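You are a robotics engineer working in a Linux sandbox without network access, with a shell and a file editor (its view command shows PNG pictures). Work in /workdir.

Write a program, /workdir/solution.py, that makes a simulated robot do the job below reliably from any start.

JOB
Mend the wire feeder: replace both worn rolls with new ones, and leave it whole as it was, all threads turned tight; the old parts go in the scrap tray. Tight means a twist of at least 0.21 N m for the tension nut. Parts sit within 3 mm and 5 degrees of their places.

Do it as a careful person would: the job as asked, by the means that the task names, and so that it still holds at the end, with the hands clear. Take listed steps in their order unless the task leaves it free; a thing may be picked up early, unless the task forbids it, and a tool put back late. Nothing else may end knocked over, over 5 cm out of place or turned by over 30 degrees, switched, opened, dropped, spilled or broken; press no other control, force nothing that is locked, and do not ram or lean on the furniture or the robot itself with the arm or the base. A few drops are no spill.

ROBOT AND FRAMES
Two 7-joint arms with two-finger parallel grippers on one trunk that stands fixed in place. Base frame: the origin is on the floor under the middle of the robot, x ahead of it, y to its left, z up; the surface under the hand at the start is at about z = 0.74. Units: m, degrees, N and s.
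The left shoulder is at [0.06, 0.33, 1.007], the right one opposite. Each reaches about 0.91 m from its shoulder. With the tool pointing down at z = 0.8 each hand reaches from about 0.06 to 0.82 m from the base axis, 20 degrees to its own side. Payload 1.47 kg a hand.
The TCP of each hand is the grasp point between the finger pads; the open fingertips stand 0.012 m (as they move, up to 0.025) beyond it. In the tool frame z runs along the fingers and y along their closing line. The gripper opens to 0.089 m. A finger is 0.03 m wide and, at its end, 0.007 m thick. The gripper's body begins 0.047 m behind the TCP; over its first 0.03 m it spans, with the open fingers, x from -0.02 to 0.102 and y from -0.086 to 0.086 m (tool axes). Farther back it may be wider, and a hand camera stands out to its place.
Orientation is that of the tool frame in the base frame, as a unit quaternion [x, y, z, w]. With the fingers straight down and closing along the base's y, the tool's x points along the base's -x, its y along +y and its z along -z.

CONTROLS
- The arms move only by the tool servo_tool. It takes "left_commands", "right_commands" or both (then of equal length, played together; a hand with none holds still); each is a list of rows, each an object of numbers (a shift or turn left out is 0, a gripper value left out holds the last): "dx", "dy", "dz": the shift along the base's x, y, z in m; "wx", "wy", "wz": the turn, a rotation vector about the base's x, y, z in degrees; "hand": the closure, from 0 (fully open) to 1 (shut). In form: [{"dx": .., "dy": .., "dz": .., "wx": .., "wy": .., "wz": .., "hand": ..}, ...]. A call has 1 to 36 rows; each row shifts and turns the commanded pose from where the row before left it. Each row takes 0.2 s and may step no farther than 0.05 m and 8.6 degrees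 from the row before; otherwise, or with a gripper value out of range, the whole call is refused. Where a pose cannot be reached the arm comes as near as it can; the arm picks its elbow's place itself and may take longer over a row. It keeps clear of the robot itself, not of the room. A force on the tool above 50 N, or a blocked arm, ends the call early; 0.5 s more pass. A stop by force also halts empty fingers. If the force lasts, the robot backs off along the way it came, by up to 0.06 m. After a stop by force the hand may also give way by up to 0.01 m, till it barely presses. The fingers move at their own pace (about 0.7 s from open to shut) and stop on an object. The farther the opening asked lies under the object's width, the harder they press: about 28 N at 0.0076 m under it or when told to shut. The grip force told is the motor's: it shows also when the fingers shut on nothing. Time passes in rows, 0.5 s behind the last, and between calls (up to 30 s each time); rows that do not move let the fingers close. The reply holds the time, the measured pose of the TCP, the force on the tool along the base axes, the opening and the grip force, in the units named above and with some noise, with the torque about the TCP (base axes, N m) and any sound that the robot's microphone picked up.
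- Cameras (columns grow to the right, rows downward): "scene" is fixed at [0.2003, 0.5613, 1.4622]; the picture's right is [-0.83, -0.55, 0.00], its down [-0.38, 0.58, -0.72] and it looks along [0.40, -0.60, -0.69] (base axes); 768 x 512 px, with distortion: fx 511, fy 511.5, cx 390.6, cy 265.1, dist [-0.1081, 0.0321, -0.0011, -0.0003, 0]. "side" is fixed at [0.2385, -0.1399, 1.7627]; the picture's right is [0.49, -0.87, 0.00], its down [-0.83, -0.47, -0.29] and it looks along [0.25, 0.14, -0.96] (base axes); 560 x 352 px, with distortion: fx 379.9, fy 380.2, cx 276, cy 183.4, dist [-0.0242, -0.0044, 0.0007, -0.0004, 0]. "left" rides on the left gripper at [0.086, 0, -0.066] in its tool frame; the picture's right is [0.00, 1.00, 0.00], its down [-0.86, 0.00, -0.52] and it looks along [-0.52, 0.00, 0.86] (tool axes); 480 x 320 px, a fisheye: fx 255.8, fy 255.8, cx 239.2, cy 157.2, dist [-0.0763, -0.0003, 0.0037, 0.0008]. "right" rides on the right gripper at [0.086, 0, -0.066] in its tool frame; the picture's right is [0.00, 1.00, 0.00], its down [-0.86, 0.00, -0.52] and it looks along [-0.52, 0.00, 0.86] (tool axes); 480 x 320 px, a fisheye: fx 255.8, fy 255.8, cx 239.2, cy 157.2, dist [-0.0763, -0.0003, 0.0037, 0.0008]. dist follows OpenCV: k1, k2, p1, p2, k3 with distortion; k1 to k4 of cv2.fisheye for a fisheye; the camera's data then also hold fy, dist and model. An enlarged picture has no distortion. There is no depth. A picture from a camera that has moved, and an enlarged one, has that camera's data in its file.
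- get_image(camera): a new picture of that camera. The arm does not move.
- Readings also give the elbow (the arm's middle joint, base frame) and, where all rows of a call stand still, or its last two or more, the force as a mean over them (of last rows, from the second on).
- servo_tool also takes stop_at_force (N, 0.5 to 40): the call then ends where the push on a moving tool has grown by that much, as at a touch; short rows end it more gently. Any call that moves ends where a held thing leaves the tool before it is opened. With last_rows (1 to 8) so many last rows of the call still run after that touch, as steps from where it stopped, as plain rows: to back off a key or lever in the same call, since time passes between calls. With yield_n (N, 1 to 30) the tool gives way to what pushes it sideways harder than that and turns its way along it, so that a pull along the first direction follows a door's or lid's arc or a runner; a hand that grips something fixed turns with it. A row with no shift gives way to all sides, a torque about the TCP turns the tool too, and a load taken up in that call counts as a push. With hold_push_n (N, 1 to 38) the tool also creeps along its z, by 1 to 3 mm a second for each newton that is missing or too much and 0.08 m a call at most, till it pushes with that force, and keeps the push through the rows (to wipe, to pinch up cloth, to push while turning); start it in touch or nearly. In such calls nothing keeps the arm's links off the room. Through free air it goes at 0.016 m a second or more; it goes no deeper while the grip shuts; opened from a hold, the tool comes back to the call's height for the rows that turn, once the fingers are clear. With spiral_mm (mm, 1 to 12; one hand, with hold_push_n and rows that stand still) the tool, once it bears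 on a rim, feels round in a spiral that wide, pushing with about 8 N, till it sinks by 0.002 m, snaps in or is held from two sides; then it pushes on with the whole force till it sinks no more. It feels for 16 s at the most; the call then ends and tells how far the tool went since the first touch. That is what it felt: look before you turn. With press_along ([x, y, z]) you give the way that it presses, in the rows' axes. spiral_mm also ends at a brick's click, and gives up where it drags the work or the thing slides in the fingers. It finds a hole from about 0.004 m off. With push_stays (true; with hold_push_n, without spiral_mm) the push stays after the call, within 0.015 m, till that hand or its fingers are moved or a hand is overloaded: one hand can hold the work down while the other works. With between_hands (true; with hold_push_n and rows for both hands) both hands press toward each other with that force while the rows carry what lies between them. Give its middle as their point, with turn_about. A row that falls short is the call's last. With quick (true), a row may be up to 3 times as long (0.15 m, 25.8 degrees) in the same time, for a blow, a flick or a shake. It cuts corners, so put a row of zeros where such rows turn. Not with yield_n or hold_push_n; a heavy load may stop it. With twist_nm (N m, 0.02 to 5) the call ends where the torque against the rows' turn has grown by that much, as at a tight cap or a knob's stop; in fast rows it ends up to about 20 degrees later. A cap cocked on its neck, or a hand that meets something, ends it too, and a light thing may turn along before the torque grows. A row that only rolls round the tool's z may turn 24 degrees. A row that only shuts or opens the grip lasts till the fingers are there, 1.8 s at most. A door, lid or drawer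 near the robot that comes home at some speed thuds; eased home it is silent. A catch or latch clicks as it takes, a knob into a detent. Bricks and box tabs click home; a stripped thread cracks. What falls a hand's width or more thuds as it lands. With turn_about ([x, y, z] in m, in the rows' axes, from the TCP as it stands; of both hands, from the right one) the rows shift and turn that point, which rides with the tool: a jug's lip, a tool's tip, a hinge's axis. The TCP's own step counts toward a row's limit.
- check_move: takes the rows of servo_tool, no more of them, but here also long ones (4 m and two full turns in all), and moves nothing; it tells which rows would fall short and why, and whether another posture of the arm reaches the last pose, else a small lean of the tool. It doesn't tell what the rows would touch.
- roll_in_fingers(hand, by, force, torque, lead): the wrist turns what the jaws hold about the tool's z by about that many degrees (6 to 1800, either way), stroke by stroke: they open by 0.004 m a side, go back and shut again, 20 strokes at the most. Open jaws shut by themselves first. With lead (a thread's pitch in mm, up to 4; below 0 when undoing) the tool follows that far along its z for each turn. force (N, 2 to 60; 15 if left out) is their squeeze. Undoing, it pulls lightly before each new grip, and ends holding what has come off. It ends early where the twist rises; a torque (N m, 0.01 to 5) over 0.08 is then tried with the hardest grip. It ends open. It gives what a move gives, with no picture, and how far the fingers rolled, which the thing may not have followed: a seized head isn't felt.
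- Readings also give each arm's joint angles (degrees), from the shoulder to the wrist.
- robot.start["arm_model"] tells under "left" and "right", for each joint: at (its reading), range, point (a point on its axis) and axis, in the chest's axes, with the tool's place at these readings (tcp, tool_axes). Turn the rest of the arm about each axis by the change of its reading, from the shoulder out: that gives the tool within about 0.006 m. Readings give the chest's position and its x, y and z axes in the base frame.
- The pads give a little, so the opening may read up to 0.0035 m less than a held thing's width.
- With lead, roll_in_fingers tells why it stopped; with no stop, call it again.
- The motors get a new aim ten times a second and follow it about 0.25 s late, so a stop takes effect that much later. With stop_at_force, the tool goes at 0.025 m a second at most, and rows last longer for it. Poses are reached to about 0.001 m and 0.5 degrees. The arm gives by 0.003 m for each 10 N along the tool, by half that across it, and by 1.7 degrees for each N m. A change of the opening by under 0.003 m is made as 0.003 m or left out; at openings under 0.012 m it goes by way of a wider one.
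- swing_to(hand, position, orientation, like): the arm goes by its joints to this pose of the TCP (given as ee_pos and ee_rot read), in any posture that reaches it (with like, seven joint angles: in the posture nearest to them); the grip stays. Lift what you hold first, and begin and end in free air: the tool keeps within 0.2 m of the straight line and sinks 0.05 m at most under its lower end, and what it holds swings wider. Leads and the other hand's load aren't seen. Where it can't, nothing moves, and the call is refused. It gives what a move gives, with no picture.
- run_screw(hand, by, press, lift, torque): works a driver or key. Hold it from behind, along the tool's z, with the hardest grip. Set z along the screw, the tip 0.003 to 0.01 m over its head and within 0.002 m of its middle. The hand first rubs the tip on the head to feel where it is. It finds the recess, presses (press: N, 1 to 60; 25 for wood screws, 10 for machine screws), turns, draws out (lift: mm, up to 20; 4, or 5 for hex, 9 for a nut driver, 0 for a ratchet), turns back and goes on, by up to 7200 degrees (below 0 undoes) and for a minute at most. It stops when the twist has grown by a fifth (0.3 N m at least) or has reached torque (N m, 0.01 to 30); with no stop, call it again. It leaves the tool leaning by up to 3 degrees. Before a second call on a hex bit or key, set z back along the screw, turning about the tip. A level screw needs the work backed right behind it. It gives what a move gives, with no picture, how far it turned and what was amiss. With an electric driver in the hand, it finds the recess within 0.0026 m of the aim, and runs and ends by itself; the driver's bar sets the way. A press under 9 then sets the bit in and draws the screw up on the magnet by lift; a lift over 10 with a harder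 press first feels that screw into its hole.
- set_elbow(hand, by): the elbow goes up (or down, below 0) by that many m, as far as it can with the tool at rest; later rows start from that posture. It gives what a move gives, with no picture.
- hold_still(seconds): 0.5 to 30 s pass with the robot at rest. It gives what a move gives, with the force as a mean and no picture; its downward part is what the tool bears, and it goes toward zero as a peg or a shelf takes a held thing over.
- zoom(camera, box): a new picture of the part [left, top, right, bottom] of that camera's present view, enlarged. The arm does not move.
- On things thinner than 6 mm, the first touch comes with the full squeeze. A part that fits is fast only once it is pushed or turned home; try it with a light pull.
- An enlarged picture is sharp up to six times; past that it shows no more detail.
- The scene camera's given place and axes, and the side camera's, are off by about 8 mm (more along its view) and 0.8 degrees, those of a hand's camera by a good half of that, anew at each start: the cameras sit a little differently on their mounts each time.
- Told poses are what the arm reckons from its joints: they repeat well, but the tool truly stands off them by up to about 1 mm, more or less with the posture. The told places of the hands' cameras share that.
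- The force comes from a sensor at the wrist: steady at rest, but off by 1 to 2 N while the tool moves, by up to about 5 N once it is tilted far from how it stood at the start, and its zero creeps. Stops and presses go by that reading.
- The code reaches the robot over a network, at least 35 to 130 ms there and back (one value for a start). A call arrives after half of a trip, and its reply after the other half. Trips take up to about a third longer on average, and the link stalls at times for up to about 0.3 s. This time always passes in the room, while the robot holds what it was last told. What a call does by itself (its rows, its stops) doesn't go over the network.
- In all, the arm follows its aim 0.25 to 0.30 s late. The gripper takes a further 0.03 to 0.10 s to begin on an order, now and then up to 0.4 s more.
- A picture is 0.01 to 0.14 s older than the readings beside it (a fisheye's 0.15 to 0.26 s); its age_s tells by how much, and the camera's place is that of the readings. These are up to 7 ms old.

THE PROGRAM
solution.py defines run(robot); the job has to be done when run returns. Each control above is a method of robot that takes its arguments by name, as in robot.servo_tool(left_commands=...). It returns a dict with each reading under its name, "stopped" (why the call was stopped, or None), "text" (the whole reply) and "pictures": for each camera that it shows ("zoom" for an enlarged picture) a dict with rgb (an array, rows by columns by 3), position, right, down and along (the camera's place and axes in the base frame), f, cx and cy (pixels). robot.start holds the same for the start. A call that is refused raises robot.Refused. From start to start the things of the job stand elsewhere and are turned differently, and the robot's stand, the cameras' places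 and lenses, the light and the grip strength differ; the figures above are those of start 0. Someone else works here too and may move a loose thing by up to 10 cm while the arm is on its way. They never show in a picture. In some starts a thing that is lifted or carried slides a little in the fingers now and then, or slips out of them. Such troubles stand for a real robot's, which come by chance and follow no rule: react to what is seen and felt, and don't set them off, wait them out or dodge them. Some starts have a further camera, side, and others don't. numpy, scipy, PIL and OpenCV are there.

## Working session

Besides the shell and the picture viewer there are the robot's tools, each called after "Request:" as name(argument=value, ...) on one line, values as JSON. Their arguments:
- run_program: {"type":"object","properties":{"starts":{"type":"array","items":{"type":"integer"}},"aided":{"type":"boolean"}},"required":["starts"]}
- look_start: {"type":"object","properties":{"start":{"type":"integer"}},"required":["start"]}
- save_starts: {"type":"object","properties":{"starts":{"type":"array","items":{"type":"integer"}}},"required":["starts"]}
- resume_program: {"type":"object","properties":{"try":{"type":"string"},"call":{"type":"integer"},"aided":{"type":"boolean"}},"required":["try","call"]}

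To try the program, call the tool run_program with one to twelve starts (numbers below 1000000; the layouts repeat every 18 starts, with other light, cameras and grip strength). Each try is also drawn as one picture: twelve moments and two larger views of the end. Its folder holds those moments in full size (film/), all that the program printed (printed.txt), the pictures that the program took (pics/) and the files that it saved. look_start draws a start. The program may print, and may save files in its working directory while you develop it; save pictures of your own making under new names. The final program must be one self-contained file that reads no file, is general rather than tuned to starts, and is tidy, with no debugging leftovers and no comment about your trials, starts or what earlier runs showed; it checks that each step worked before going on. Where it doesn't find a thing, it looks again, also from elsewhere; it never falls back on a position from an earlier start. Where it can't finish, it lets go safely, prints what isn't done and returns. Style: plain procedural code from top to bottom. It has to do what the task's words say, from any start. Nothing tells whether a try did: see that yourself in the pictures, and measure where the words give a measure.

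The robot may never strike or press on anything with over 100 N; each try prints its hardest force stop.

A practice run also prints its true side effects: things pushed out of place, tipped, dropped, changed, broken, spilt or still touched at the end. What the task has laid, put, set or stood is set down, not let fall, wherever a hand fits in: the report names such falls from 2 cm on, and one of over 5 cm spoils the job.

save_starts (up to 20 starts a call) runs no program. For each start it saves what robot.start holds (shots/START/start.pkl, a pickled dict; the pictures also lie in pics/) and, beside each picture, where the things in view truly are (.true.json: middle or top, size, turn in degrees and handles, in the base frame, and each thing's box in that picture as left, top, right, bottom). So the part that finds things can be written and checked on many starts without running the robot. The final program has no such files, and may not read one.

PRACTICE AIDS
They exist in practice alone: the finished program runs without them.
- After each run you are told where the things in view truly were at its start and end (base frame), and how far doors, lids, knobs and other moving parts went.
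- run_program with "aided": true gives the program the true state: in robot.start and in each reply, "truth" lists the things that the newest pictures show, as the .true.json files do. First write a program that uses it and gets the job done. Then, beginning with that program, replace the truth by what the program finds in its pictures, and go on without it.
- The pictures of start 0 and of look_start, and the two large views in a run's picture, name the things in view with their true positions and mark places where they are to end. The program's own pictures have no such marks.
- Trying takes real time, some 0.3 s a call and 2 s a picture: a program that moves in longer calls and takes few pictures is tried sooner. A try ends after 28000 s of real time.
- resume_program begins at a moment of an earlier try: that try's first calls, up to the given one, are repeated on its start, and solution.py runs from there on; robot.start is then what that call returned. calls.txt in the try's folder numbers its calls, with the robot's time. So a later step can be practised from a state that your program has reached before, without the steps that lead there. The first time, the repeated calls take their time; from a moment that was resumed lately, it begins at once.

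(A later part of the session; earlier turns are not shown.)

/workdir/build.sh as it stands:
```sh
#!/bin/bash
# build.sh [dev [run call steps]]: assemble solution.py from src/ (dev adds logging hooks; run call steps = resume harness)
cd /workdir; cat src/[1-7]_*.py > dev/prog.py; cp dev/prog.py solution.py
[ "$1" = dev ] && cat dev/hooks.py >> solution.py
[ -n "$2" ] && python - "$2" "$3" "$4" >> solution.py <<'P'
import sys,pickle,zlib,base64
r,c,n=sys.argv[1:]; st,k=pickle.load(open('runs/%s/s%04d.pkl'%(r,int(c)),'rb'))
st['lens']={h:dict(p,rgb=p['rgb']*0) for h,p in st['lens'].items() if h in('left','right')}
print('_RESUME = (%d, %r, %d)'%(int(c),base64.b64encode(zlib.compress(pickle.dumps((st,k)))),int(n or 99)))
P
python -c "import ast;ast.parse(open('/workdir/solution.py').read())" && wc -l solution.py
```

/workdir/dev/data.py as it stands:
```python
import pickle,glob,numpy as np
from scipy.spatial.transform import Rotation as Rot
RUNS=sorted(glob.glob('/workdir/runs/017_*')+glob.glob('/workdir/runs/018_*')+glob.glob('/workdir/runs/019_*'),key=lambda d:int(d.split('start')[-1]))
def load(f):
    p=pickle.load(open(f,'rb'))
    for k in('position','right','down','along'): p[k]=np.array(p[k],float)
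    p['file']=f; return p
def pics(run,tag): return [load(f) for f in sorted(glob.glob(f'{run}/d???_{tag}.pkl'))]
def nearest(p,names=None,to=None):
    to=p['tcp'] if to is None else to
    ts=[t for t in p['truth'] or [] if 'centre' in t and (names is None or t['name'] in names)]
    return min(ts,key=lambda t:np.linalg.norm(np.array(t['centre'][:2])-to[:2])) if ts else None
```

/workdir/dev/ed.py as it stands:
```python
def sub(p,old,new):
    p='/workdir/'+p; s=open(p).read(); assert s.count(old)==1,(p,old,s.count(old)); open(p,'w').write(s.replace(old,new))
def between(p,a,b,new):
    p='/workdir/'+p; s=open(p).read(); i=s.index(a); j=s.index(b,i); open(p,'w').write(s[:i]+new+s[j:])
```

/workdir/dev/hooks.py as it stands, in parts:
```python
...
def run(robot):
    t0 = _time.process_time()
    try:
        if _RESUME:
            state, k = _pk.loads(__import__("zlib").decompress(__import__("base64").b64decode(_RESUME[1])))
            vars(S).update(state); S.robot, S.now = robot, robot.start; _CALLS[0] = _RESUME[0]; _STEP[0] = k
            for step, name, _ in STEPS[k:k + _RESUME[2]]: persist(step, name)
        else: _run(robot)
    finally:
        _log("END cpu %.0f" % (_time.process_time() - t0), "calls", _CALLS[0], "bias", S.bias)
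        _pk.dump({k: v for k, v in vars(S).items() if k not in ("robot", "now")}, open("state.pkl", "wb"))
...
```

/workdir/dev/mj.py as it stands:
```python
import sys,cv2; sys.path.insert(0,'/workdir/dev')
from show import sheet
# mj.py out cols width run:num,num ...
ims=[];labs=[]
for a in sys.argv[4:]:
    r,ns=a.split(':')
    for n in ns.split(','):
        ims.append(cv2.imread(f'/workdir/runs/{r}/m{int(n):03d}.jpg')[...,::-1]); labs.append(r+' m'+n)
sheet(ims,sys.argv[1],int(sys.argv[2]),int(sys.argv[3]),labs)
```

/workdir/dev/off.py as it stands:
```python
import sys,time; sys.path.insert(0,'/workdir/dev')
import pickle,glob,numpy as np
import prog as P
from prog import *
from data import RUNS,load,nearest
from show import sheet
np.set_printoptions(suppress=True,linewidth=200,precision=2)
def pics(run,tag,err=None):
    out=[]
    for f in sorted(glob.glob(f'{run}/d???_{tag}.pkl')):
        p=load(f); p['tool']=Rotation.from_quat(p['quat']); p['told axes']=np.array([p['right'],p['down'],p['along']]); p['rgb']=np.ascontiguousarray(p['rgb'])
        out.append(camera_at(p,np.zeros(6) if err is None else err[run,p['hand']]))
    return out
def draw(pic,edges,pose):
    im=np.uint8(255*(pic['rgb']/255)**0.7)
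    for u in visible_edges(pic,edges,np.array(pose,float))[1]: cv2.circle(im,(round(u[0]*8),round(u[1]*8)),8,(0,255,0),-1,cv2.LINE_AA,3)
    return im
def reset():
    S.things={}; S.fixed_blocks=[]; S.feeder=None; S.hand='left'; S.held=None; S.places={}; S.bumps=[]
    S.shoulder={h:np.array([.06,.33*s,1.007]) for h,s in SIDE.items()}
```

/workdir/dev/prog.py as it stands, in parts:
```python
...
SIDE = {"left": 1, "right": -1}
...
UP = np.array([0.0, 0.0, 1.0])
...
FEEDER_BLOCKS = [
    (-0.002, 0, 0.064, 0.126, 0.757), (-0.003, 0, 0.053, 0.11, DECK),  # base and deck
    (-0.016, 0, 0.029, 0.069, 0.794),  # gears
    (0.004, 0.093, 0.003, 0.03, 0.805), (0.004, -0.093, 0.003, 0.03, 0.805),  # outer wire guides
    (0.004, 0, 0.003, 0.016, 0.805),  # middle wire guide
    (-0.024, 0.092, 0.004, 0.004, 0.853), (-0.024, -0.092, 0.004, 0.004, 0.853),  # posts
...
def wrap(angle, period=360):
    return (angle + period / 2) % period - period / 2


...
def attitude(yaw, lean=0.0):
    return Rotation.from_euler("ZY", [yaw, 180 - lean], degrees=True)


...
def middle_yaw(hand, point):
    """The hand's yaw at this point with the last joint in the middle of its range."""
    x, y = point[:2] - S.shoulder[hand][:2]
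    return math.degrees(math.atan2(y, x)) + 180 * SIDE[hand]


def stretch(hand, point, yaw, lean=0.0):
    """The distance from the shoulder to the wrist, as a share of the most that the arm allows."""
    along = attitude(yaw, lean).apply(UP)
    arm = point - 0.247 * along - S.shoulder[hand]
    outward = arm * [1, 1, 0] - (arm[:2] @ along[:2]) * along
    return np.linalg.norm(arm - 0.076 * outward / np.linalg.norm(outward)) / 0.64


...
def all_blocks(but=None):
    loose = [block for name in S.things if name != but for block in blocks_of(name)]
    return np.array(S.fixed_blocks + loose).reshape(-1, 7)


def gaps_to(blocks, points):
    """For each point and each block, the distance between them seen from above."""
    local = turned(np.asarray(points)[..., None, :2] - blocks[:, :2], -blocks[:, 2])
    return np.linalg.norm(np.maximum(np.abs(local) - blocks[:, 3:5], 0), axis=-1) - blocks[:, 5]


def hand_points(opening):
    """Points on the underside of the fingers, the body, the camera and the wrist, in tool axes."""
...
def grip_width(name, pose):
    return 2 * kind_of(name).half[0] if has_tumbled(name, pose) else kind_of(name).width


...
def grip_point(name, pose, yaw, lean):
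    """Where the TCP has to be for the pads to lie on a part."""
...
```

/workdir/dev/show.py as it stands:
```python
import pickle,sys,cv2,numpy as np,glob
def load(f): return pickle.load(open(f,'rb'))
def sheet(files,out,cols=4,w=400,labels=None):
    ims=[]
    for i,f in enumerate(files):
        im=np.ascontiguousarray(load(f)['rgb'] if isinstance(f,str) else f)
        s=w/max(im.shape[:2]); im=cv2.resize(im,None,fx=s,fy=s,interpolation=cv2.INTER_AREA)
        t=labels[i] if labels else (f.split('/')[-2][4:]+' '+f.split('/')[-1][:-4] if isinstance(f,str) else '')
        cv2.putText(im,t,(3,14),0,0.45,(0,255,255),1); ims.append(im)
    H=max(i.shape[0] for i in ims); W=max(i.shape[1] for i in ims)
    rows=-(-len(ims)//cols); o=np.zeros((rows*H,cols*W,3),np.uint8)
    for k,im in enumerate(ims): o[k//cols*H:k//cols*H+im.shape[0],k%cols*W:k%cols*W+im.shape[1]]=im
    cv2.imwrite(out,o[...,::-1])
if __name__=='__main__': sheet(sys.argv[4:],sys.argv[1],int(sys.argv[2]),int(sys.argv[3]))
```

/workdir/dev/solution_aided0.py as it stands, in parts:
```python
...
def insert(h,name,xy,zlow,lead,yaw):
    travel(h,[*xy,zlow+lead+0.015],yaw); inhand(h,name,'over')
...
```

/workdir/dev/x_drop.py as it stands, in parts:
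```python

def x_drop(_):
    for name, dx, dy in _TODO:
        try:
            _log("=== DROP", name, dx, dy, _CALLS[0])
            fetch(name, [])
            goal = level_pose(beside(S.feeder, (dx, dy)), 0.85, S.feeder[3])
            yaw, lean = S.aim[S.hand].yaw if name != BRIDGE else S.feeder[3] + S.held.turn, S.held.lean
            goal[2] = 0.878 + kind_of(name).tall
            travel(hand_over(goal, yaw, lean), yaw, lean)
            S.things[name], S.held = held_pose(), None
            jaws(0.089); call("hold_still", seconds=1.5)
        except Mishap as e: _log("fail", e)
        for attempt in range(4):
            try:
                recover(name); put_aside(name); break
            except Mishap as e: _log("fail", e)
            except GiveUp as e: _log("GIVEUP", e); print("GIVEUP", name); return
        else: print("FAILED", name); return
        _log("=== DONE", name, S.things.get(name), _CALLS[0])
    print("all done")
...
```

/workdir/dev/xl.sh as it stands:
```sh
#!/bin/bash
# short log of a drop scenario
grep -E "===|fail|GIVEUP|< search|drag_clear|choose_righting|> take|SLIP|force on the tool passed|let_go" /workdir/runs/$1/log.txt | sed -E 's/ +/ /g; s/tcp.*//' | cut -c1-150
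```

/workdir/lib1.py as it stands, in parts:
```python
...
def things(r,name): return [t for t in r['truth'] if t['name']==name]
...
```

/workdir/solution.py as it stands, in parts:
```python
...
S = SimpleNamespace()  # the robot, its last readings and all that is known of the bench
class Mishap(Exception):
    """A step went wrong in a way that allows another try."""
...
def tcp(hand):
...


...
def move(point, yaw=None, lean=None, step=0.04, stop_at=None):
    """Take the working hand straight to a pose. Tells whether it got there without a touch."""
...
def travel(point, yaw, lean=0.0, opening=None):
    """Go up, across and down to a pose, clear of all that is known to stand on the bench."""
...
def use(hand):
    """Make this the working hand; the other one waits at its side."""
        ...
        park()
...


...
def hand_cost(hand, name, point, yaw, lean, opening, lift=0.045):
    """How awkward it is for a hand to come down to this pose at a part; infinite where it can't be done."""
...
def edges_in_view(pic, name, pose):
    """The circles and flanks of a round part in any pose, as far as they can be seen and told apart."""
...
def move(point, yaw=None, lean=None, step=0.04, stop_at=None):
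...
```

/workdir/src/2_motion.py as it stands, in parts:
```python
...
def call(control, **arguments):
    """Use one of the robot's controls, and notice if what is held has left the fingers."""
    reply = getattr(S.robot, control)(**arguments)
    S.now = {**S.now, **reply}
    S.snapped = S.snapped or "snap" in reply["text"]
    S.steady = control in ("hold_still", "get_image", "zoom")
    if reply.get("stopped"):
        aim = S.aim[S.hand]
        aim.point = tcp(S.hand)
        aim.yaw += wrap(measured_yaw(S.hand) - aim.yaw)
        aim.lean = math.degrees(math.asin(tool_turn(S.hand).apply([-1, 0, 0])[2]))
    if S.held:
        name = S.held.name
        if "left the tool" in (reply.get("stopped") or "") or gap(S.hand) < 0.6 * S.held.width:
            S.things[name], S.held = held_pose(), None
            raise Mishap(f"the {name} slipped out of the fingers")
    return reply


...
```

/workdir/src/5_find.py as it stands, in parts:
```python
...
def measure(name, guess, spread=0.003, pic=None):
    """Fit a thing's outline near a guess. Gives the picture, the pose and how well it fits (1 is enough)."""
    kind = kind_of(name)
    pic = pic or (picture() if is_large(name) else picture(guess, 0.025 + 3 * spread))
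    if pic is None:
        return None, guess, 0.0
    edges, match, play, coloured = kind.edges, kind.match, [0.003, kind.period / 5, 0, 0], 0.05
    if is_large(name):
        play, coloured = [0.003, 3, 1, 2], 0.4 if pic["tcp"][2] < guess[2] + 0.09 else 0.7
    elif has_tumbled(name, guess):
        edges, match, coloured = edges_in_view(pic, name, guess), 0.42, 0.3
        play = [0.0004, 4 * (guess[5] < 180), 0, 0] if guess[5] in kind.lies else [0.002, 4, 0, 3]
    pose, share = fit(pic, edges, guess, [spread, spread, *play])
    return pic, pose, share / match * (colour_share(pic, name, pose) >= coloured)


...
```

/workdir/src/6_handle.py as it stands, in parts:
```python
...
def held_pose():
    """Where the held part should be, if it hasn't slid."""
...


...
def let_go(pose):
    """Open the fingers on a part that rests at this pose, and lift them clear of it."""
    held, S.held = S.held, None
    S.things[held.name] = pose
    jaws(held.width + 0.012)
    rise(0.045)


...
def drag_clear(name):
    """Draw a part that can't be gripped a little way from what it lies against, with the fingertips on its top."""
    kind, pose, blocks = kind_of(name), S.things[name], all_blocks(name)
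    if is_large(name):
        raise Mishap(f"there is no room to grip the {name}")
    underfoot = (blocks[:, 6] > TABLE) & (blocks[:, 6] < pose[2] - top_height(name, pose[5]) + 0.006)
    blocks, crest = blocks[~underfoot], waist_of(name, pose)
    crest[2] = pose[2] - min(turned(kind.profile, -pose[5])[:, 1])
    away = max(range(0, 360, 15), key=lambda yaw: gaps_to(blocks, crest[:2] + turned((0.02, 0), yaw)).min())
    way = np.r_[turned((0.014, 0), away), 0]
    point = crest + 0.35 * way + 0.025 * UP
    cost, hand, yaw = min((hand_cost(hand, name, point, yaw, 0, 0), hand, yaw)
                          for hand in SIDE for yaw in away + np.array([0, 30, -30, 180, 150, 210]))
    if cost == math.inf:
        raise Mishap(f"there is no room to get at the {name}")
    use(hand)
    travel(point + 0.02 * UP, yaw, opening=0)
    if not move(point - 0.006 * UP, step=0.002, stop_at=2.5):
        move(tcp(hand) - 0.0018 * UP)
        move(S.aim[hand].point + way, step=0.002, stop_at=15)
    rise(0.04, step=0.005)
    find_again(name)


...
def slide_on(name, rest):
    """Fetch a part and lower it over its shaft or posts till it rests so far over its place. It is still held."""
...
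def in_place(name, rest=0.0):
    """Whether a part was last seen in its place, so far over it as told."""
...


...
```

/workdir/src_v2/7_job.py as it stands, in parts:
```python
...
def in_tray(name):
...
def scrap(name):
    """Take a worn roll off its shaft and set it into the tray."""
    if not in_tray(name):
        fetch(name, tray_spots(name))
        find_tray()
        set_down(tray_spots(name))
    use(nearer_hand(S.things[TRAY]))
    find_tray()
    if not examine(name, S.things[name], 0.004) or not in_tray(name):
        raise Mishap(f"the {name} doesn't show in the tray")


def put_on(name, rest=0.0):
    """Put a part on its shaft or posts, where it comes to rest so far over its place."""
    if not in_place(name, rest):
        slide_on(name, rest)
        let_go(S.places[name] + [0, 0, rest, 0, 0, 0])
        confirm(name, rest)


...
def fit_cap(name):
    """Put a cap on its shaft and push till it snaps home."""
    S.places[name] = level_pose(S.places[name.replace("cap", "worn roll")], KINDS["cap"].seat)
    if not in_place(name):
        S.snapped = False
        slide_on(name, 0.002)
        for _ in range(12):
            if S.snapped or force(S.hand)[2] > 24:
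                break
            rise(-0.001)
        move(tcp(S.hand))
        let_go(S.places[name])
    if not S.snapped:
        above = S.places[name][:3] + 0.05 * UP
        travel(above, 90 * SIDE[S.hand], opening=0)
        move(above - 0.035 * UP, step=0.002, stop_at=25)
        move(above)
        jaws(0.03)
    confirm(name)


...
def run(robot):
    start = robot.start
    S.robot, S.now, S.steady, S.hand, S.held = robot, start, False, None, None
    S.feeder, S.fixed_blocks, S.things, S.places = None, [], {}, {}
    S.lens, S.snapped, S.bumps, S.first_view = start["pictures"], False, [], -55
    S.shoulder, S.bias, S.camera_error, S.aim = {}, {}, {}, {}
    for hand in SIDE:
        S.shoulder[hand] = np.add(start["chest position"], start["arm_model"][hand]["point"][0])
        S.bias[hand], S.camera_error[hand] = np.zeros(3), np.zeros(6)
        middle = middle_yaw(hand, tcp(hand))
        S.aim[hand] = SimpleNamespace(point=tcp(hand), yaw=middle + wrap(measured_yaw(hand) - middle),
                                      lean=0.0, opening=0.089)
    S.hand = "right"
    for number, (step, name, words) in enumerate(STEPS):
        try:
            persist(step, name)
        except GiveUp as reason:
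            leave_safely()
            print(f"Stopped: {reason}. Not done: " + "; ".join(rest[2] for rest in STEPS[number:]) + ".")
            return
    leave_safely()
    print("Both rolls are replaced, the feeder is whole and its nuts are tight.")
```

```bash
cd /workdir && dev/xl.sh 035_start203
```

```text
627 > persist ===== x_drop x call 453
627 === DROP left worn roll -0.02 0.0 453
627 > take left worn roll right 0 270
675 < search True [ 0.4633 0.0054 0.754 13.7419 0. 0. ]
675 === DONE left worn roll [ 0.4633 0.0054 0.754 13.7419 0. 0. ] 488
675 === DROP left cap -0.016 0.03 488
675 > take left cap right 30 75
700 > take left cap right 0 75
741 < search True [ 0.4676 0.0719 0.74 0. 0. 180. ]
741 < choose_righting ('right', 30, 315, -45) [ 0.4676 0.0719 0.74 0. 0. 180. ]
741 > take left cap right 30 315
777 > let_go left cap [ 0.3817 0.0403 0.757 -390.0021 0. 0. ] 
791 < search True [ 0.3753 0.0532 0.7479 99.7119 0. 108. ]
791 < choose_righting ('left', 30, 180, -45.0) [ 0.3753 0.0532 0.7479 99.7119 0. 108. ]
791 > take left cap left 30 180
825 > let_go left cap [ 0.3812 0.0406 0.757 -345.1628 0. 0. ] 
833 < search True [0.3761 0.0383 0.757 0. 0. 0. ]
833 === DONE left cap [0.3761 0.0383 0.757 0. 0. 0. ] 604
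833 === DROP left nut 0.0 0.06 604
833 > take left nut left 0 0
839 > take left nut left 0 30
869 < search True [ 0.6806 0.0901 0.7581 37.4488 0. 47. ]
869 < choose_righting None [ 0.6806 0.0901 0.7581 37.4488 0. 47. ]
869 > drag_clear left nut [ 0.6806 0.0901 0.7581 37.4488 0. 47. ]
896 < search True [0.6663 0.0811 0.758 0. 0. 0. ]
896 === DONE left nut [0.6663 0.0811 0.758 0. 0. 0. ] 652
896 === DROP left new roll -0.01 0.035 652
896 > take left new roll left 0 60
956 < search True [ 0.6783 -0.0013 0.76 343.6207 0. 90. ]
956 < choose_righting None [ 0.6783 -0.0013 0.76 343.6207 0. 90. ]
956 > drag_clear left new roll [ 0.6783 -0.0013 0.76 343.6207 0. 90. ]
1004 < search True [ 0.6734 -0.0216 0.76 -12.6749 0. 90. ]
1004 < choose_righting None [ 0.6734 -0.0216 0.76 -12.6749 0. 90. ]
1004 > drag_clear left new roll [ 0.6734 -0.0216 0.76 -12.6749 0. 90. ]
1026 < search True [ 0.6727 -0.0206 0.76 347.485 0. 90. ]
1026 < choose_righting None [ 0.6727 -0.0206 0.76 347.485 0. 90. ]
1026 > drag_clear left new roll [ 0.6727 -0.0206 0.76 347.485 0. 90. ]
1052 < search True [ 0.658 -0.0172 0.76 167.4162 0. 90. ]
1052 < choose_righting None [ 0.658 -0.0172 0.76 167.4162 0. 90. ]
1052 > drag_clear left new roll [ 0.658 -0.0172 0.76 167.4162 0. 90. ]
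1083 < search True [ 0.6574 -0.016 0.76 167.6504 0. 90. ]
1083 < choose_righting None [ 0.6574 -0.016 0.76 167.6504 0. 90. ]
1083 > drag_clear left new roll [ 0.6574 -0.016 0.76 167.6504 0. 90. ]
1119 < search True [ 0.6582 -0.0151 0.76 168.0966 0. 90. ]
1119 < choose_righting None [ 0.6582 -0.0151 0.76 168.0966 0. 90. ]
1119 > drag_clear left new roll [ 0.6582 -0.0151 0.76 168.0966 0. 90. ]
1142 < search True [ 0.6731 -0.0179 0.76 -12.181 0. 90. ]
1142 < choose_righting None [ 0.6731 -0.0179 0.76 -12.181 0. 90. ]
1142 > drag_clear left new roll [ 0.6731 -0.0179 0.76 -12.181 0. 90. ]
1176 < search True [ 0.6776 0.0012 0.76 -11.3428 0. 90. ]
1176 < choose_righting None [ 0.6776 0.0012 0.76 -11.3428 0. 90. ]
1176 > drag_clear left new roll [ 0.6776 0.0012 0.76 -11.3428 0. 90. ]
1217 < search True [ 0.6722 -0.0272 0.76 -10.3714 0. 90. ]
1217 < choose_righting ('right', 0, 195, 0) [ 0.6722 -0.0272 0.76 -10.3714 0. 90. ]
1217 > take left new roll right 0 195
1266 > let_go left new roll [ 0.3614 -0.0392 0.754 -65.9266 0. 0. ] 
1276 < search True [ 0.3666 -0.046 0.76 295.2662 0. 90. ]
1276 < choose_righting ('right', 30, 180, -45.0) [ 0.3666 -0.046 0.76 295.2662 0. 90. ]
1276 > take left new roll right 30 180
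1288 fail the left new roll isn't where it was
1300 < search True [ 0.3593 -0.0323 0.76 114.4722 0. 90. ]
1300 < choose_righting ('right', 30, 180, -45.0) [ 0.3593 -0.0323 0.76 114.4722 0. 90. ]
1300 > take left new roll right 30 180
1311 fail the left new roll isn't where it was
1326 < search True [ 0.3597 -0.0312 0.76 114.2004 0. 90. ]
1326 < choose_righting ('right', 30, 180, -45.0) [ 0.3597 -0.0312 0.76 114.2004 0. 90. ]
1326 > take left new roll right 30 180
1339 fail the left new roll isn't where it was
1355 < search True [ 0.3607 -0.0306 0.76 114.2614 0. 90. ]
1355 < choose_righting ('right', 30, 180, -45.0) [ 0.3607 -0.0306 0.76 114.2614 0. 90. ]
1355 > take left new roll right 30 180
1370 fail the left new roll isn't where it was
```

```bash
cd /workdir && awk '$1>1270' runs/035_start203/log.txt | grep " m[0-9]" | cut -c1-150 | head -12; N=$(awk '$1>1270' runs/035_start203/log.txt | grep -o " m[0-9]*" | head -8 | tr -d ' m' | sed 's/^0*//' | paste -sd,); python dev/mj.py /tmp/a.png 4 400 035_start203:$N
```

```text
1276   m036 left new roll q0.88 [  0.2359   0.0793   0.7599 268.5507   0.      90.    ] d [ 2.8 -0.1 -0.1  0.3  0.   0. ]
1276   m037 left new roll q1.62 [  0.3666  -0.0461   0.7599 295.2662   0.      90.    ] d [-0.1  0.  -0.  -0.5  0.   0. ]
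1288   m038 left new roll q0.00 [  0.3664  -0.0446   0.7603 294.4769   0.      90.    ] d [-0.2  1.4  0.3 -0.8  0.   0. ]
1300   m039 left new roll q1.72 [  0.3593  -0.0323   0.76   114.4722   0.      90.    ] d [ 0.   0.   0.  -0.1  0.   0. ]
1311   m040 left new roll q0.00 [  0.3609  -0.0319   0.7604 114.4683   0.      90.    ] d [ 1.6  0.3  0.4 -0.   0.   0. ]
1326   m041 left new roll q1.69 [  0.3597  -0.0312   0.76   114.2004   0.      90.    ] d [0. 0. 0. 0. 0. 0.]
1339   m042 left new roll q0.00 [  0.3608  -0.0324   0.7603 114.4003   0.      90.    ] d [ 1.  -1.2  0.3  0.2  0.   0. ]
1355   m043 left new roll q1.68 [  0.3607  -0.0306   0.7601 114.2614   0.      90.    ] d [-0.  -0.1  0.1 -0.   0.   0. ]
1370   m044 left new roll q0.00 [  0.3608  -0.0321   0.7604 114.3591   0.      90.    ] d [ 0.2 -1.5  0.4  0.1  0.   0. ]
```

View /tmp/a.png

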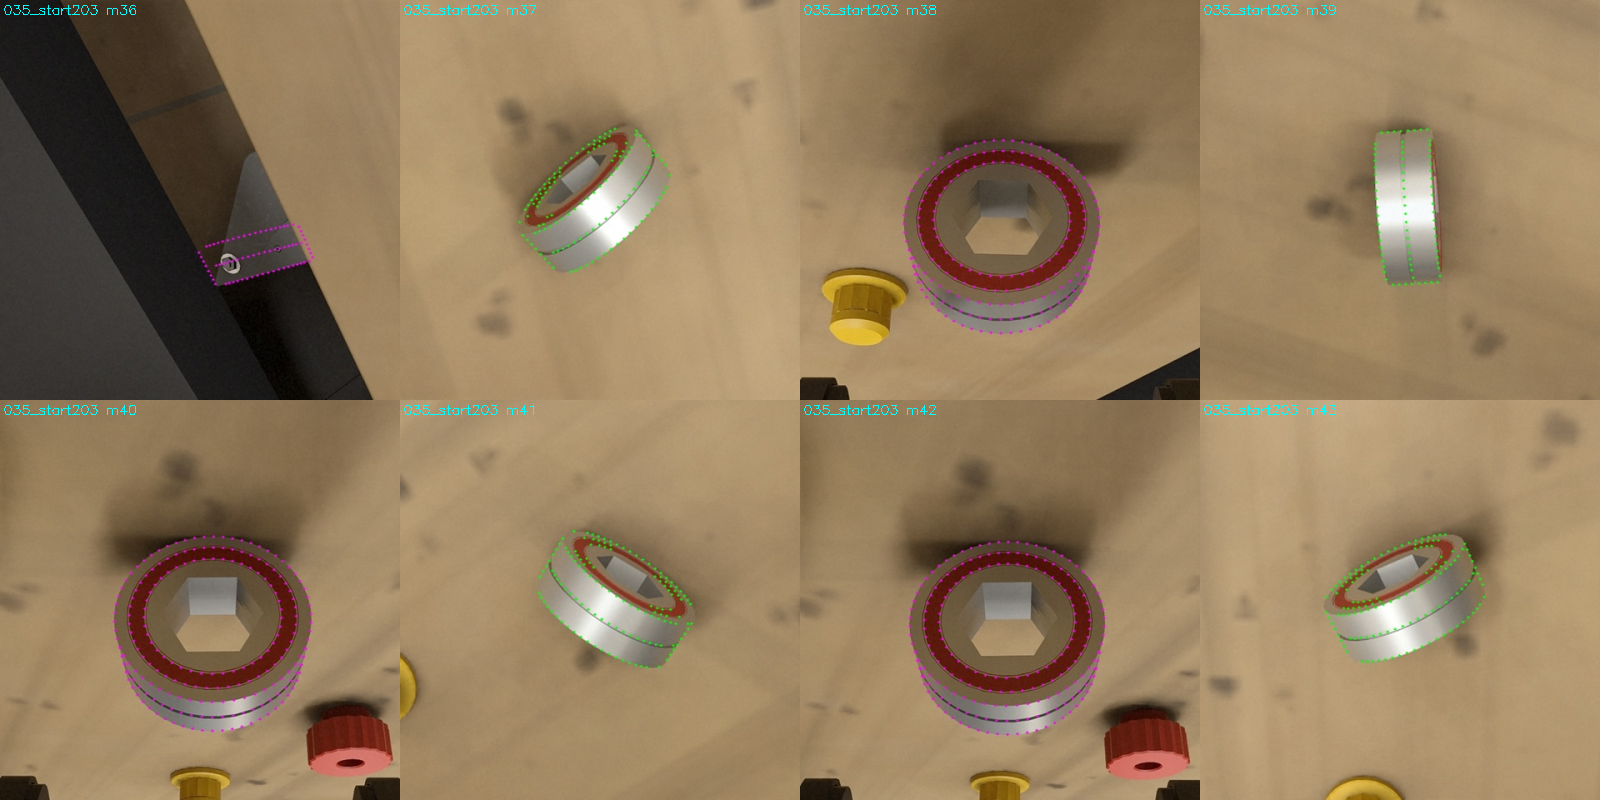

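```bash
cd /workdir && python - <<'E'
import sys; sys.path.insert(0,'dev')
from ed import *
sub('src/5_find.py','''        edges, match, coloured = edges_in_view(pic, name, guess), 0.42, 0.3
''','''        edges, match = edges_in_view(pic, name, guess), max(0.42, 0.8 * match)
        coloured = 0 if kind.colour is is_steel else 0.3  # steel on edge mirrors the table
''')
sub('src/2_motion.py','''            S.things[name], S.held = held_pose(), None
''','''            S.things[name], S.fallen[name], S.held = held_pose(), True, None
''')
sub('src/7_job.py','''    if not in_tray(name):
        fetch''','''    if S.fallen.pop(name, False) or not in_tray(name):
        fetch''')
sub('src/7_job.py','''    if not in_place(name, rest):
        slide_on(name, rest)''','''    if S.fallen.pop(name, False) or not in_place(name, rest):
        slide_on(name, rest)''')
sub('src/7_job.py','''    if not in_place(name):
        S.snapped''','''    if S.fallen.pop(name, False) or not in_place(name):
        S.snapped''')
sub('src/7_job.py','S.things, S.places = None, [], {}, {}','S.things, S.places, S.fallen = None, [], {}, {}, {}')
sub('src/6_handle.py','''    S.things[held.name] = pose
''','''    S.things[held.name], S.fallen[held.name] = pose, False
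''')
sub('dev/hooks.py','vars(S).update(state);','S.fallen = {}; vars(S).update(state);')
E
cat > /tmp/todo.py <<'E'
_TODO = [("left new roll", -0.014, 0.044), ("right cap", 0.02, -0.02), ("right nut", -0.03, 0.0), ("left worn roll", 0.03, 0.05), ("left worn roll", -0.05, 0.07), ("right new roll", -0.03, -0.02), ("left cap", -0.016, 0.042), ("right worn roll", -0.018, -0.041), ("left nut", -0.024, 0.094), ("left cap", 0.03, 0.0)]
E
./build.sh dev 033_start203 453 1; cat dev/x_drop.py /tmp/todo.py >> solution.py
```

```text
1555 solution.py
```

Request:
resume_program(try="033_start203", call=453)

```text
start 203: the program ran to its end; ended at 778 s after 113 calls; force stops 0; side effects: none; picture: runs/036_start203/film.png
truly, at the start (base frame, m): new roll middle [0.522, 0.265, 0.747], turned -171.0 degrees; new roll middle [0.674, 0.135, 0.747], turned -163.0 degrees; pressure bridge middle [0.581, 0.0, 0.821], turned -90.0 degrees; roll cap middle [0.565, 0.04, 0.817], turned -90.0 degrees; roll cap middle [0.565, -0.04, 0.817], turned -90.0 degrees; tension nut middle [0.557, 0.092, 0.844], turned -90.0 degrees; tension nut middle [0.557, -0.092, 0.844], turned -90.0 degrees; worn roll middle [0.565, 0.04, 0.801], turned -90.0 degrees; worn roll middle [0.565, -0.04, 0.801], turned -90.0 degrees; scrap top [0.546, -0.282, 0.744], turned -65.0 degrees; scrap tray middle [0.546, -0.282, 0.757], turned -65.0 degrees
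truly, at the end (base frame, m): new roll middle [0.562, 0.2, 0.747], turned -90.0 degrees; new roll middle [0.674, 0.135, 0.747], turned -163.0 degrees; pressure bridge middle [0.342, -0.439, 0.775], turned -90.0 degrees; roll cap middle [0.44, 0.021, 0.748], turned 147.0 degrees; roll cap middle [0.73, -0.045, 0.75], turned 82.0 degrees; tension nut middle [0.441, 0.1, 0.749], turned -157.0 degrees; tension nut middle [0.441, -0.099, 0.749], turned 89.0 degrees; worn roll middle [0.565, 0.04, 0.801], turned -90.0 degrees; worn roll middle [0.565, -0.04, 0.801], turned -90.0 degrees; scrap top [0.546, -0.282, 0.744], turned -65.0 degrees; leaflet middle [0.841, -0.057, 0.873], turned -93.0 degrees; scrap tray middle [0.546, -0.282, 0.757], turned -65.0 degrees
FAILED right cap
```

```bash
cd /workdir && dev/xl.sh 036_start203
```

```text
627 > persist ===== x_drop x call 453
627 === DROP left new roll -0.014 0.044 453
627 > take left new roll left 0 60
671 < search True [ 0.5683 0.0439 0.8224 -20.873 0. 0. ]
671 > take left new roll left 0 90
711 > let_go left new roll [ 0.5624 0.2007 0.754 59.411 0. 0. ] 
713 === DONE left new roll [ 0.5624 0.2007 0.754 59.411 0. 0. ] 516
713 === DROP right cap 0.02 -0.02 516
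713 > take right cap left 0 0
765 < search True [ 0.7257 -0.0506 0.7479 219.9353 0. 108. ]
765 < choose_righting None [ 0.7257 -0.0506 0.7479 219.9353 0. 108. ]
765 > drag_clear right cap [ 0.7257 -0.0506 0.7479 219.9353 0. 108. ]
765 ! drag_clear there is no room to get at the right cap
765 fail there is no room to get at the right cap
769 < search True [ 0.7247 -0.0508 0.7479 221.6979 0. 108. ]
769 < choose_righting None [ 0.7247 -0.0508 0.7479 221.6979 0. 108. ]
769 > drag_clear right cap [ 0.7247 -0.0508 0.7479 221.6979 0. 108. ]
769 ! drag_clear there is no room to get at the right cap
769 fail there is no room to get at the right cap
773 < search True [ 0.7229 -0.0491 0.7479 219.5948 0. 108. ]
773 < choose_righting None [ 0.7229 -0.0491 0.7479 219.5948 0. 108. ]
773 > drag_clear right cap [ 0.7229 -0.0491 0.7479 219.5948 0. 108. ]
773 ! drag_clear there is no room to get at the right cap
773 fail there is no room to get at the right cap
778 < search True [ 0.7231 -0.0482 0.7479 219.1951 0. 108. ]
778 < choose_righting None [ 0.7231 -0.0482 0.7479 219.1951 0. 108. ]
778 > drag_clear right cap [ 0.7231 -0.0482 0.7479 219.1951 0. 108. ]
778 ! drag_clear there is no room to get at the right cap
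778 fail there is no room to get at the right cap
```

```bash
cd /workdir/dev && cat > t24.py <<'E'
from off import *
import math
vars(S).update(pickle.load(open(f'/workdir/runs/{sys.argv[1]}/state.pkl','rb')))
name=sys.argv[2]; pose=S.things[name]; print(pose.round(3), np.array(S.fixed_blocks[len(FEEDER_BLOCKS):][:2]).round(3))
for hand in SIDE:
  for turn in (0,180):
    for lean in (-45,-30,-15,0,15,30):
        yaw=pose[3]+turn; point=grip_point(name,pose,yaw,lean); T=attitude(yaw,lean)
        pts,bl=T.apply(hand_points(grip_width(name,pose)+.012))+point,all_blocks(name)
        g=np.where(pts[:,2:]<bl[:,6]+.002,gaps_to(bl,pts),1); i,j=np.unravel_index(g.argmin(),g.shape)
        print(hand,turn,lean,'reach %.2f roll %.0f room %.3f'%(stretch(hand,point+.045*UP,yaw,lean),abs(wrap(yaw-middle_yaw(hand,point))),g.min()),i,j,'low %.3f'%pts[:,2].min())
E
python t24.py 036_start203 "right cap"; ls ../runs/036_start203/p*.jpg | tail -3
```

```text
[  0.72  -0.05   0.75 219.19   0.   108.  ] [[ 0.85 -0.05 -4.05  0.09  0.22  0.    0.79]
 [ 0.86 -0.05 -4.05  0.09  0.22  0.    0.82]]
left 0 -45 reach 1.01 roll 69 room 0.000 2 11 low 0.741
left 0 -30 reach 1.02 roll 68 room 0.000 2 11 low 0.741
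left 0 -15 reach 1.05 roll 68 room 0.000 2 11 low 0.744
left 0 0 reach 1.09 roll 68 room 0.000 2 11 low 0.748
left 0 15 reach 1.13 roll 67 room 0.000 4 11 low 0.744
left 0 30 reach 1.18 roll 67 room 0.000 4 11 low 0.741
left 180 -45 reach 1.23 roll 113 room 0.000 1 11 low 0.741
left 180 -30 reach 1.18 roll 113 room 0.000 1 11 low 0.741
left 180 -15 reach 1.13 roll 113 room 0.000 1 11 low 0.744
left 180 0 reach 1.09 roll 112 room 0.000 1 11 low 0.748
left 180 15 reach 1.05 roll 112 room 0.000 1 11 low 0.744
left 180 30 reach 1.02 roll 112 room 0.000 1 11 low 0.741
right 0 -45 reach 0.79 roll 16 room 0.000 2 11 low 0.741
right 0 -30 reach 0.85 roll 16 room 0.000 2 11 low 0.741
right 0 -15 reach 0.93 roll 16 room 0.000 2 11 low 0.744
right 0 0 reach 1.03 roll 16 room 0.000 2 11 low 0.748
right 0 15 reach 1.14 roll 16 room 0.000 4 11 low 0.744
right 0 30 reach 1.25 roll 16 room 0.000 4 11 low 0.741
right 180 -45 reach 1.35 roll 164 room 0.000 1 11 low 0.741
right 180 -30 reach 1.25 roll 164 room 0.000 1 11 low 0.741
right 180 -15 reach 1.14 roll 164 room 0.000 1 11 low 0.744
right 180 0 reach 1.03 roll 164 room 0.000 1 11 low 0.748
right 180 15 reach 0.93 roll 164 room 0.000 1 11 low 0.744
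right 180 30 reach 0.85 roll 164 room 0.000 1 11 low 0.741
../runs/036_start203/p009.jpg
../runs/036_start203/p010.jpg
../runs/036_start203/p011.jpg
```

View /workdir/runs/036_start203/film.png

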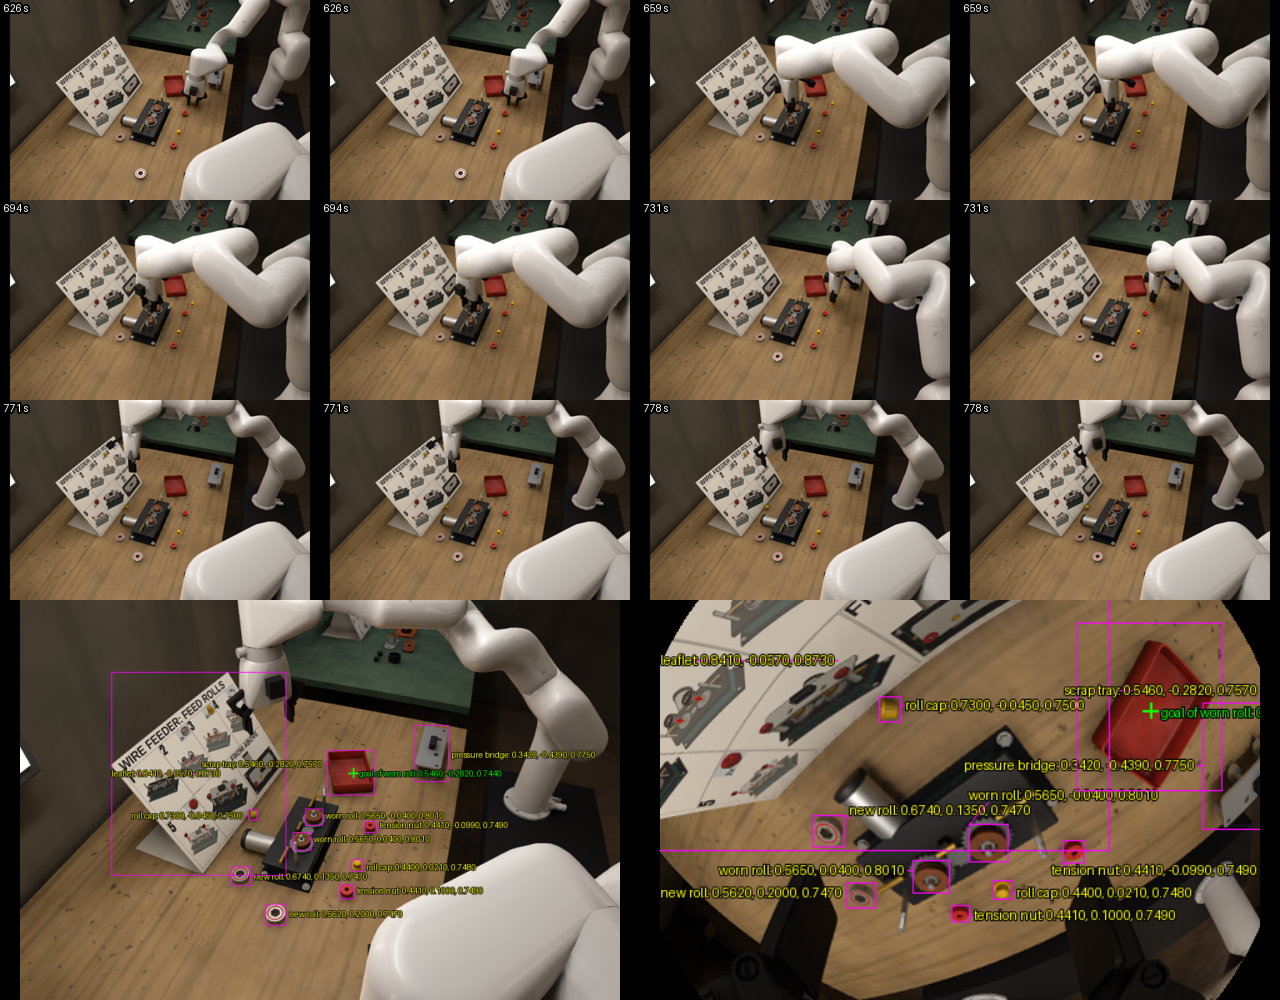

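```bash
cd /workdir && python - <<'E'
import sys; sys.path.insert(0,'dev')
from ed import *
between('src/6_handle.py','    point = crest + 0.35 * way','        move(tcp(hand) - 0.0018','''    points = {(yaw, lean): crest + 0.35 * way - 0.025 * attitude(yaw, lean).apply(UP)
              for yaw in away + np.array([0, 30, -30, 180, 150, 210]) for lean in (0, 15, -15)}
    cost, hand, yaw, lean = min((hand_cost(hand, name, point, *angles, 0), hand, *angles)
                                for hand in SIDE for angles, point in points.items())
    if cost == math.inf:
        raise Mishap(f"there is no room to get at the {name}")
    use(hand)
    travel(points[yaw, lean] + 0.02 * UP, yaw, lean, 0)
    if not move(points[yaw, lean] - 0.006 * UP, step=0.002, stop_at=2.5):
''')
sub('dev/x_drop.py','print("GIVEUP", name); return','print("GIVEUP", name); bad.add(name); break')
sub('dev/x_drop.py','print("FAILED", name); return','print("FAILED", name); bad.add(name)')
sub('dev/x_drop.py','''    for name, dx, dy in _TODO:
''','''    bad = set()
    for name, dx, dy in _TODO:
        if name in bad: continue
''')
E
cat > /tmp/todo.py <<'E'
_TODO = [("left new roll", -0.014, 0.044), ("right cap", 0.02, -0.02), ("right nut", -0.03, 0.0), ("left worn roll", 0.03, 0.05), ("left worn roll", -0.05, 0.07), ("right new roll", -0.03, -0.02), ("left cap", -0.016, 0.042), ("right worn roll", -0.018, -0.041), ("left nut", -0.024, 0.094), ("left cap", 0.03, 0.0)]
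E
./build.sh dev 033_start203 453 1; cat dev/x_drop.py /tmp/todo.py >> solution.py
```

```text
1556 solution.py
```

Request:
resume_program(try="033_start203", call=453)

```text
start 203: the program ran to its end; ended at 2358 s after 1313 calls; force stops 0; side effects: wf nut1 on the floor; wf worn0 was dropped, not set down; picture: runs/037_start203/film.png
truly, at the start (base frame, m): new roll middle [0.522, 0.265, 0.747], turned -171.0 degrees; new roll middle [0.674, 0.135, 0.747], turned -163.0 degrees; pressure bridge middle [0.581, 0.0, 0.821], turned -90.0 degrees; roll cap middle [0.565, 0.04, 0.817], turned -90.0 degrees; roll cap middle [0.565, -0.04, 0.817], turned -90.0 degrees; tension nut middle [0.557, 0.092, 0.844], turned -90.0 degrees; tension nut middle [0.557, -0.092, 0.844], turned -90.0 degrees; worn roll middle [0.565, 0.04, 0.801], turned -90.0 degrees; worn roll middle [0.565, -0.04, 0.801], turned -90.0 degrees; scrap top [0.546, -0.282, 0.744], turned -65.0 degrees; scrap tray middle [0.546, -0.282, 0.757], turned -65.0 degrees
truly, at the end (base frame, m): new roll middle [0.562, 0.2, 0.747], turned 150.0 degrees; new roll middle [0.46, 0.155, 0.747], turned -178.0 degrees; pressure bridge middle [0.342, -0.439, 0.775], turned -90.0 degrees; roll cap middle [0.721, 0.064, 0.751], turned 66.0 degrees; roll cap middle [0.383, -0.034, 0.748], turned 45.0 degrees; tension nut middle [0.394, 0.103, 0.749], turned -159.0 degrees; tension nut middle [0.333, -0.507, 0.014], turned 132.0 degrees; worn roll middle [0.489, 0.043, 0.747], turned -119.0 degrees; worn roll middle [0.441, -0.1, 0.747], turned -90.0 degrees; scrap top [0.546, -0.282, 0.744], turned -65.0 degrees; scrap tray middle [0.546, -0.282, 0.757], turned -65.0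 degrees
FAILED right nut
FAILED left cap
all done
```

```bash
cd /workdir && dev/xl.sh 037_start203 | grep -v "> take\|let_go"
```

```text
627 > persist ===== x_drop x call 453
627 === DROP left new roll -0.014 0.044 453
674 < search True [ 0.6927 0.0549 0.76 90.2534 0. 90. ]
674 < choose_righting None [ 0.6927 0.0549 0.76 90.2534 0. 90. ]
674 > drag_clear left new roll [ 0.6927 0.0549 0.76 90.2534 0. 90. ]
674 ! drag_clear there is no room to get at the left new roll
674 fail there is no room to get at the left new roll
859 < search True [ 0.5669 0.0444 0.8231 38.9859 0. 0. ]
896 === DONE left new roll [ 0.5619 0.2008 0.754 -0.2821 0. 0. ] 633
896 === DROP right cap 0.02 -0.02 633
995 < search True [ 0.6082 -0.0339 0.7931 215.5988 0. 107.763 ]
995 < choose_righting ('left', 30, 180, -45.0) [ 0.6082 -0.0339 0.7931 215.5988 0. 107.763 ]
1055 < search True [ 0.3818 -0.0334 0.757 0. 0. 0. ]
1055 === DONE right cap [ 0.3818 -0.0334 0.757 0. 0. 0. ] 779
1055 === DROP right nut -0.03 0.0 779
1117 < search True [0.6102 0.1235 0.853 0. 0. 0. ]
1126 fail the right nut isn't where it was
1149 < search True [0.6153 0.1289 0.853 0. 0. 0. ]
1165 fail the right nut isn't where it was
1192 < search True [0.6362 0.1001 0.853 0. 0. 0. ]
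1204 fail the right nut isn't where it was
1221 < search True [0.5502 0.152 0.853 0. 0. 0. ]
1236 fail the right nut isn't where it was
1236 === DONE right nut [0.5502 0.152 0.853 0. 0. 0. ] 947
1236 === DROP left worn roll 0.03 0.05 947
1275 < search True [ 0.6199 0.053 0.8014 -0.3844 0. 0. ]
1312 === DONE left worn roll [ 0.4618 0.1805 0.754 -60.0882 0. 0. ] 1004
1312 === DROP left worn roll -0.05 0.07 1004
1349 < search True [ 0.4881 0.0437 0.754 -28.4177 0. 0. ]
1349 === DONE left worn roll [ 0.4881 0.0437 0.754 -28.4177 0. 0. ] 1034
1349 === DROP right new roll -0.03 -0.02 1034
1485 < search True [ 0.4593 0.1553 0.754 -27.9565 0. 0. ]
1485 === DONE right new roll [ 0.4593 0.1553 0.754 -27.9565 0. 0. ] 1139
1485 === DROP left cap -0.016 0.042 1139
1654 < search True [ 0.7193 0.0687 0.7479 141.5135 0. 108. ]
1654 < choose_righting None [ 0.7193 0.0687 0.7479 141.5135 0. 108. ]
1654 > drag_clear left cap [ 0.7193 0.0687 0.7479 141.5135 0. 108. ]
1692 < search True [ 0.7194 0.0682 0.7479 142.902 0. 108. ]
1692 < choose_righting None [ 0.7194 0.0682 0.7479 142.902 0. 108. ]
1692 > drag_clear left cap [ 0.7194 0.0682 0.7479 142.902 0. 108. ]
1729 < search True [ 0.72 0.0692 0.7479 142.5737 0. 108. ]
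1729 < choose_righting None [ 0.72 0.0692 0.7479 142.5737 0. 108. ]
1729 > drag_clear left cap [ 0.72 0.0692 0.7479 142.5737 0. 108. ]
1757 < search True [ 0.7194 0.07 0.7479 141.7224 0. 108. ]
1757 < choose_righting None [ 0.7194 0.07 0.7479 141.7224 0. 108. ]
1757 > drag_clear left cap [ 0.7194 0.07 0.7479 141.7224 0. 108. ]
1799 < search True [ 0.7182 0.0692 0.7479 141.1387 0. 108. ]
1799 < choose_righting None [ 0.7182 0.0692 0.7479 141.1387 0. 108. ]
1799 > drag_clear left cap [ 0.7182 0.0692 0.7479 141.1387 0. 108. ]
1838 < search True [ 0.7182 0.0683 0.7479 140.222 0. 108. ]
1838 < choose_righting None [ 0.7182 0.0683 0.7479 140.222 0. 108. ]
1838 > drag_clear left cap [ 0.7182 0.0683 0.7479 140.222 0. 108. ]
1871 < search True [ 0.7183 0.068 0.7479 140.1782 0. 108. ]
1871 < choose_righting None [ 0.7183 0.068 0.7479 140.1782 0. 108. ]
1871 > drag_clear left cap [ 0.7183 0.068 0.7479 140.1782 0. 108. ]
1897 < search True [ 0.7196 0.0678 0.7479 139.5204 0. 108. ]
1897 < choose_righting None [ 0.7196 0.0678 0.7479 139.5204 0. 108. ]
1897 > drag_clear left cap [ 0.7196 0.0678 0.7479 139.5204 0. 108. ]
1920 < search True [ 0.7205 0.0693 0.7479 140.0703 0. 108. ]
1920 < choose_righting None [ 0.7205 0.0693 0.7479 140.0703 0. 108. ]
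1920 > drag_clear left cap [ 0.7205 0.0693 0.7479 140.0703 0. 108. ]
1954 < search True [ 0.7202 0.0703 0.7479 139.3695 0. 108. ]
1954 < choose_righting None [ 0.7202 0.0703 0.7479 139.3695 0. 108. ]
1954 > drag_clear left cap [ 0.7202 0.0703 0.7479 139.3695 0. 108. ]
1981 < search True [ 0.7195 0.0705 0.7479 139.3745 0. 108. ]
1981 fail the left cap can't be set upright
1986 < search True [ 0.719 0.0704 0.7479 138.5791 0. 108. ]
1986 < choose_righting None [ 0.719 0.0704 0.7479 138.5791 0. 108. ]
1986 > drag_clear left cap [ 0.719 0.0704 0.7479 138.5791 0. 108. ]
2021 < search True [ 0.7188 0.0695 0.7479 138.6885 0. 108. ]
2021 < choose_righting None [ 0.7188 0.0695 0.7479 138.6885 0. 108. ]
2021 > drag_clear left cap [ 0.7188 0.0695 0.7479 138.6885 0. 108. ]
2050 < search True [ 0.72 0.069 0.7479 138.7703 0. 108. ]
2050 < choose_righting None [ 0.72 0.069 0.7479 138.7703 0. 108. ]
2050 > drag_clear left cap [ 0.72 0.069 0.7479 138.7703 0. 108. ]
2075 < search True [ 0.7207 0.0692 0.7479 138.4807 0. 108. ]
2075 < choose_righting None [ 0.7207 0.0692 0.7479 138.4807 0. 108. ]
2075 > drag_clear left cap [ 0.7207 0.0692 0.7479 138.4807 0. 108. ]
2110 < search True [ 0.7179 0.0656 0.7479 123.5071 0. 108. ]
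2110 < choose_righting None [ 0.7179 0.0656 0.7479 123.5071 0. 108. ]
2110 > drag_clear left cap [ 0.7179 0.0656 0.7479 123.5071 0. 108. ]
2141 < search True [ 0.7186 0.0663 0.7479 126.5335 0. 108. ]
2141 < choose_righting None [ 0.7186 0.0663 0.7479 126.5335 0. 108. ]
2141 > drag_clear left cap [ 0.7186 0.0663 0.7479 126.5335 0. 108. ]
2185 < search True [ 0.7226 0.0625 0.74 0. 0. 180. ]
2185 < choose_righting ('left', -30, 195, -30) [ 0.7226 0.0625 0.74 0. 0. 180. ]
2195 fail the left cap isn't where it was
2204 < search True [ 0.725 0.0596 0.74 0. 0. 180. ]
2204 < choose_righting ('left', -30, 195, -30) [ 0.725 0.0596 0.74 0. 0. 180. ]
2211 fail the left cap isn't where it was
2221 < search True [ 0.7225 0.063 0.74 0. 0. 180. ]
2221 < choose_righting ('left', -30, 195, -30) [ 0.7225 0.063 0.74 0. 0. 180. ]
2228 fail the left cap isn't where it was
2228 === DONE left cap [ 0.7225 0.063 0.74 0. 0. 180. ] 1672
2228 === DROP right worn roll -0.018 -0.041 1672
2284 < search True [ 0.5655 -0.0381 0.808 -0.1194 0. 0. ]
2321 === DONE right worn roll [ 0.4417 -0.099 0.754 -0.5803 0. 0. ] 1740
2321 === DROP left nut -0.024 0.094 1740
2334 fail the left nut isn't where it was
2357 < search True [0.3956 0.103 0.758 0. 0. 0. ]
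2357 === DONE left nut [0.3956 0.103 0.758 0. 0. 0. ] 1766
```

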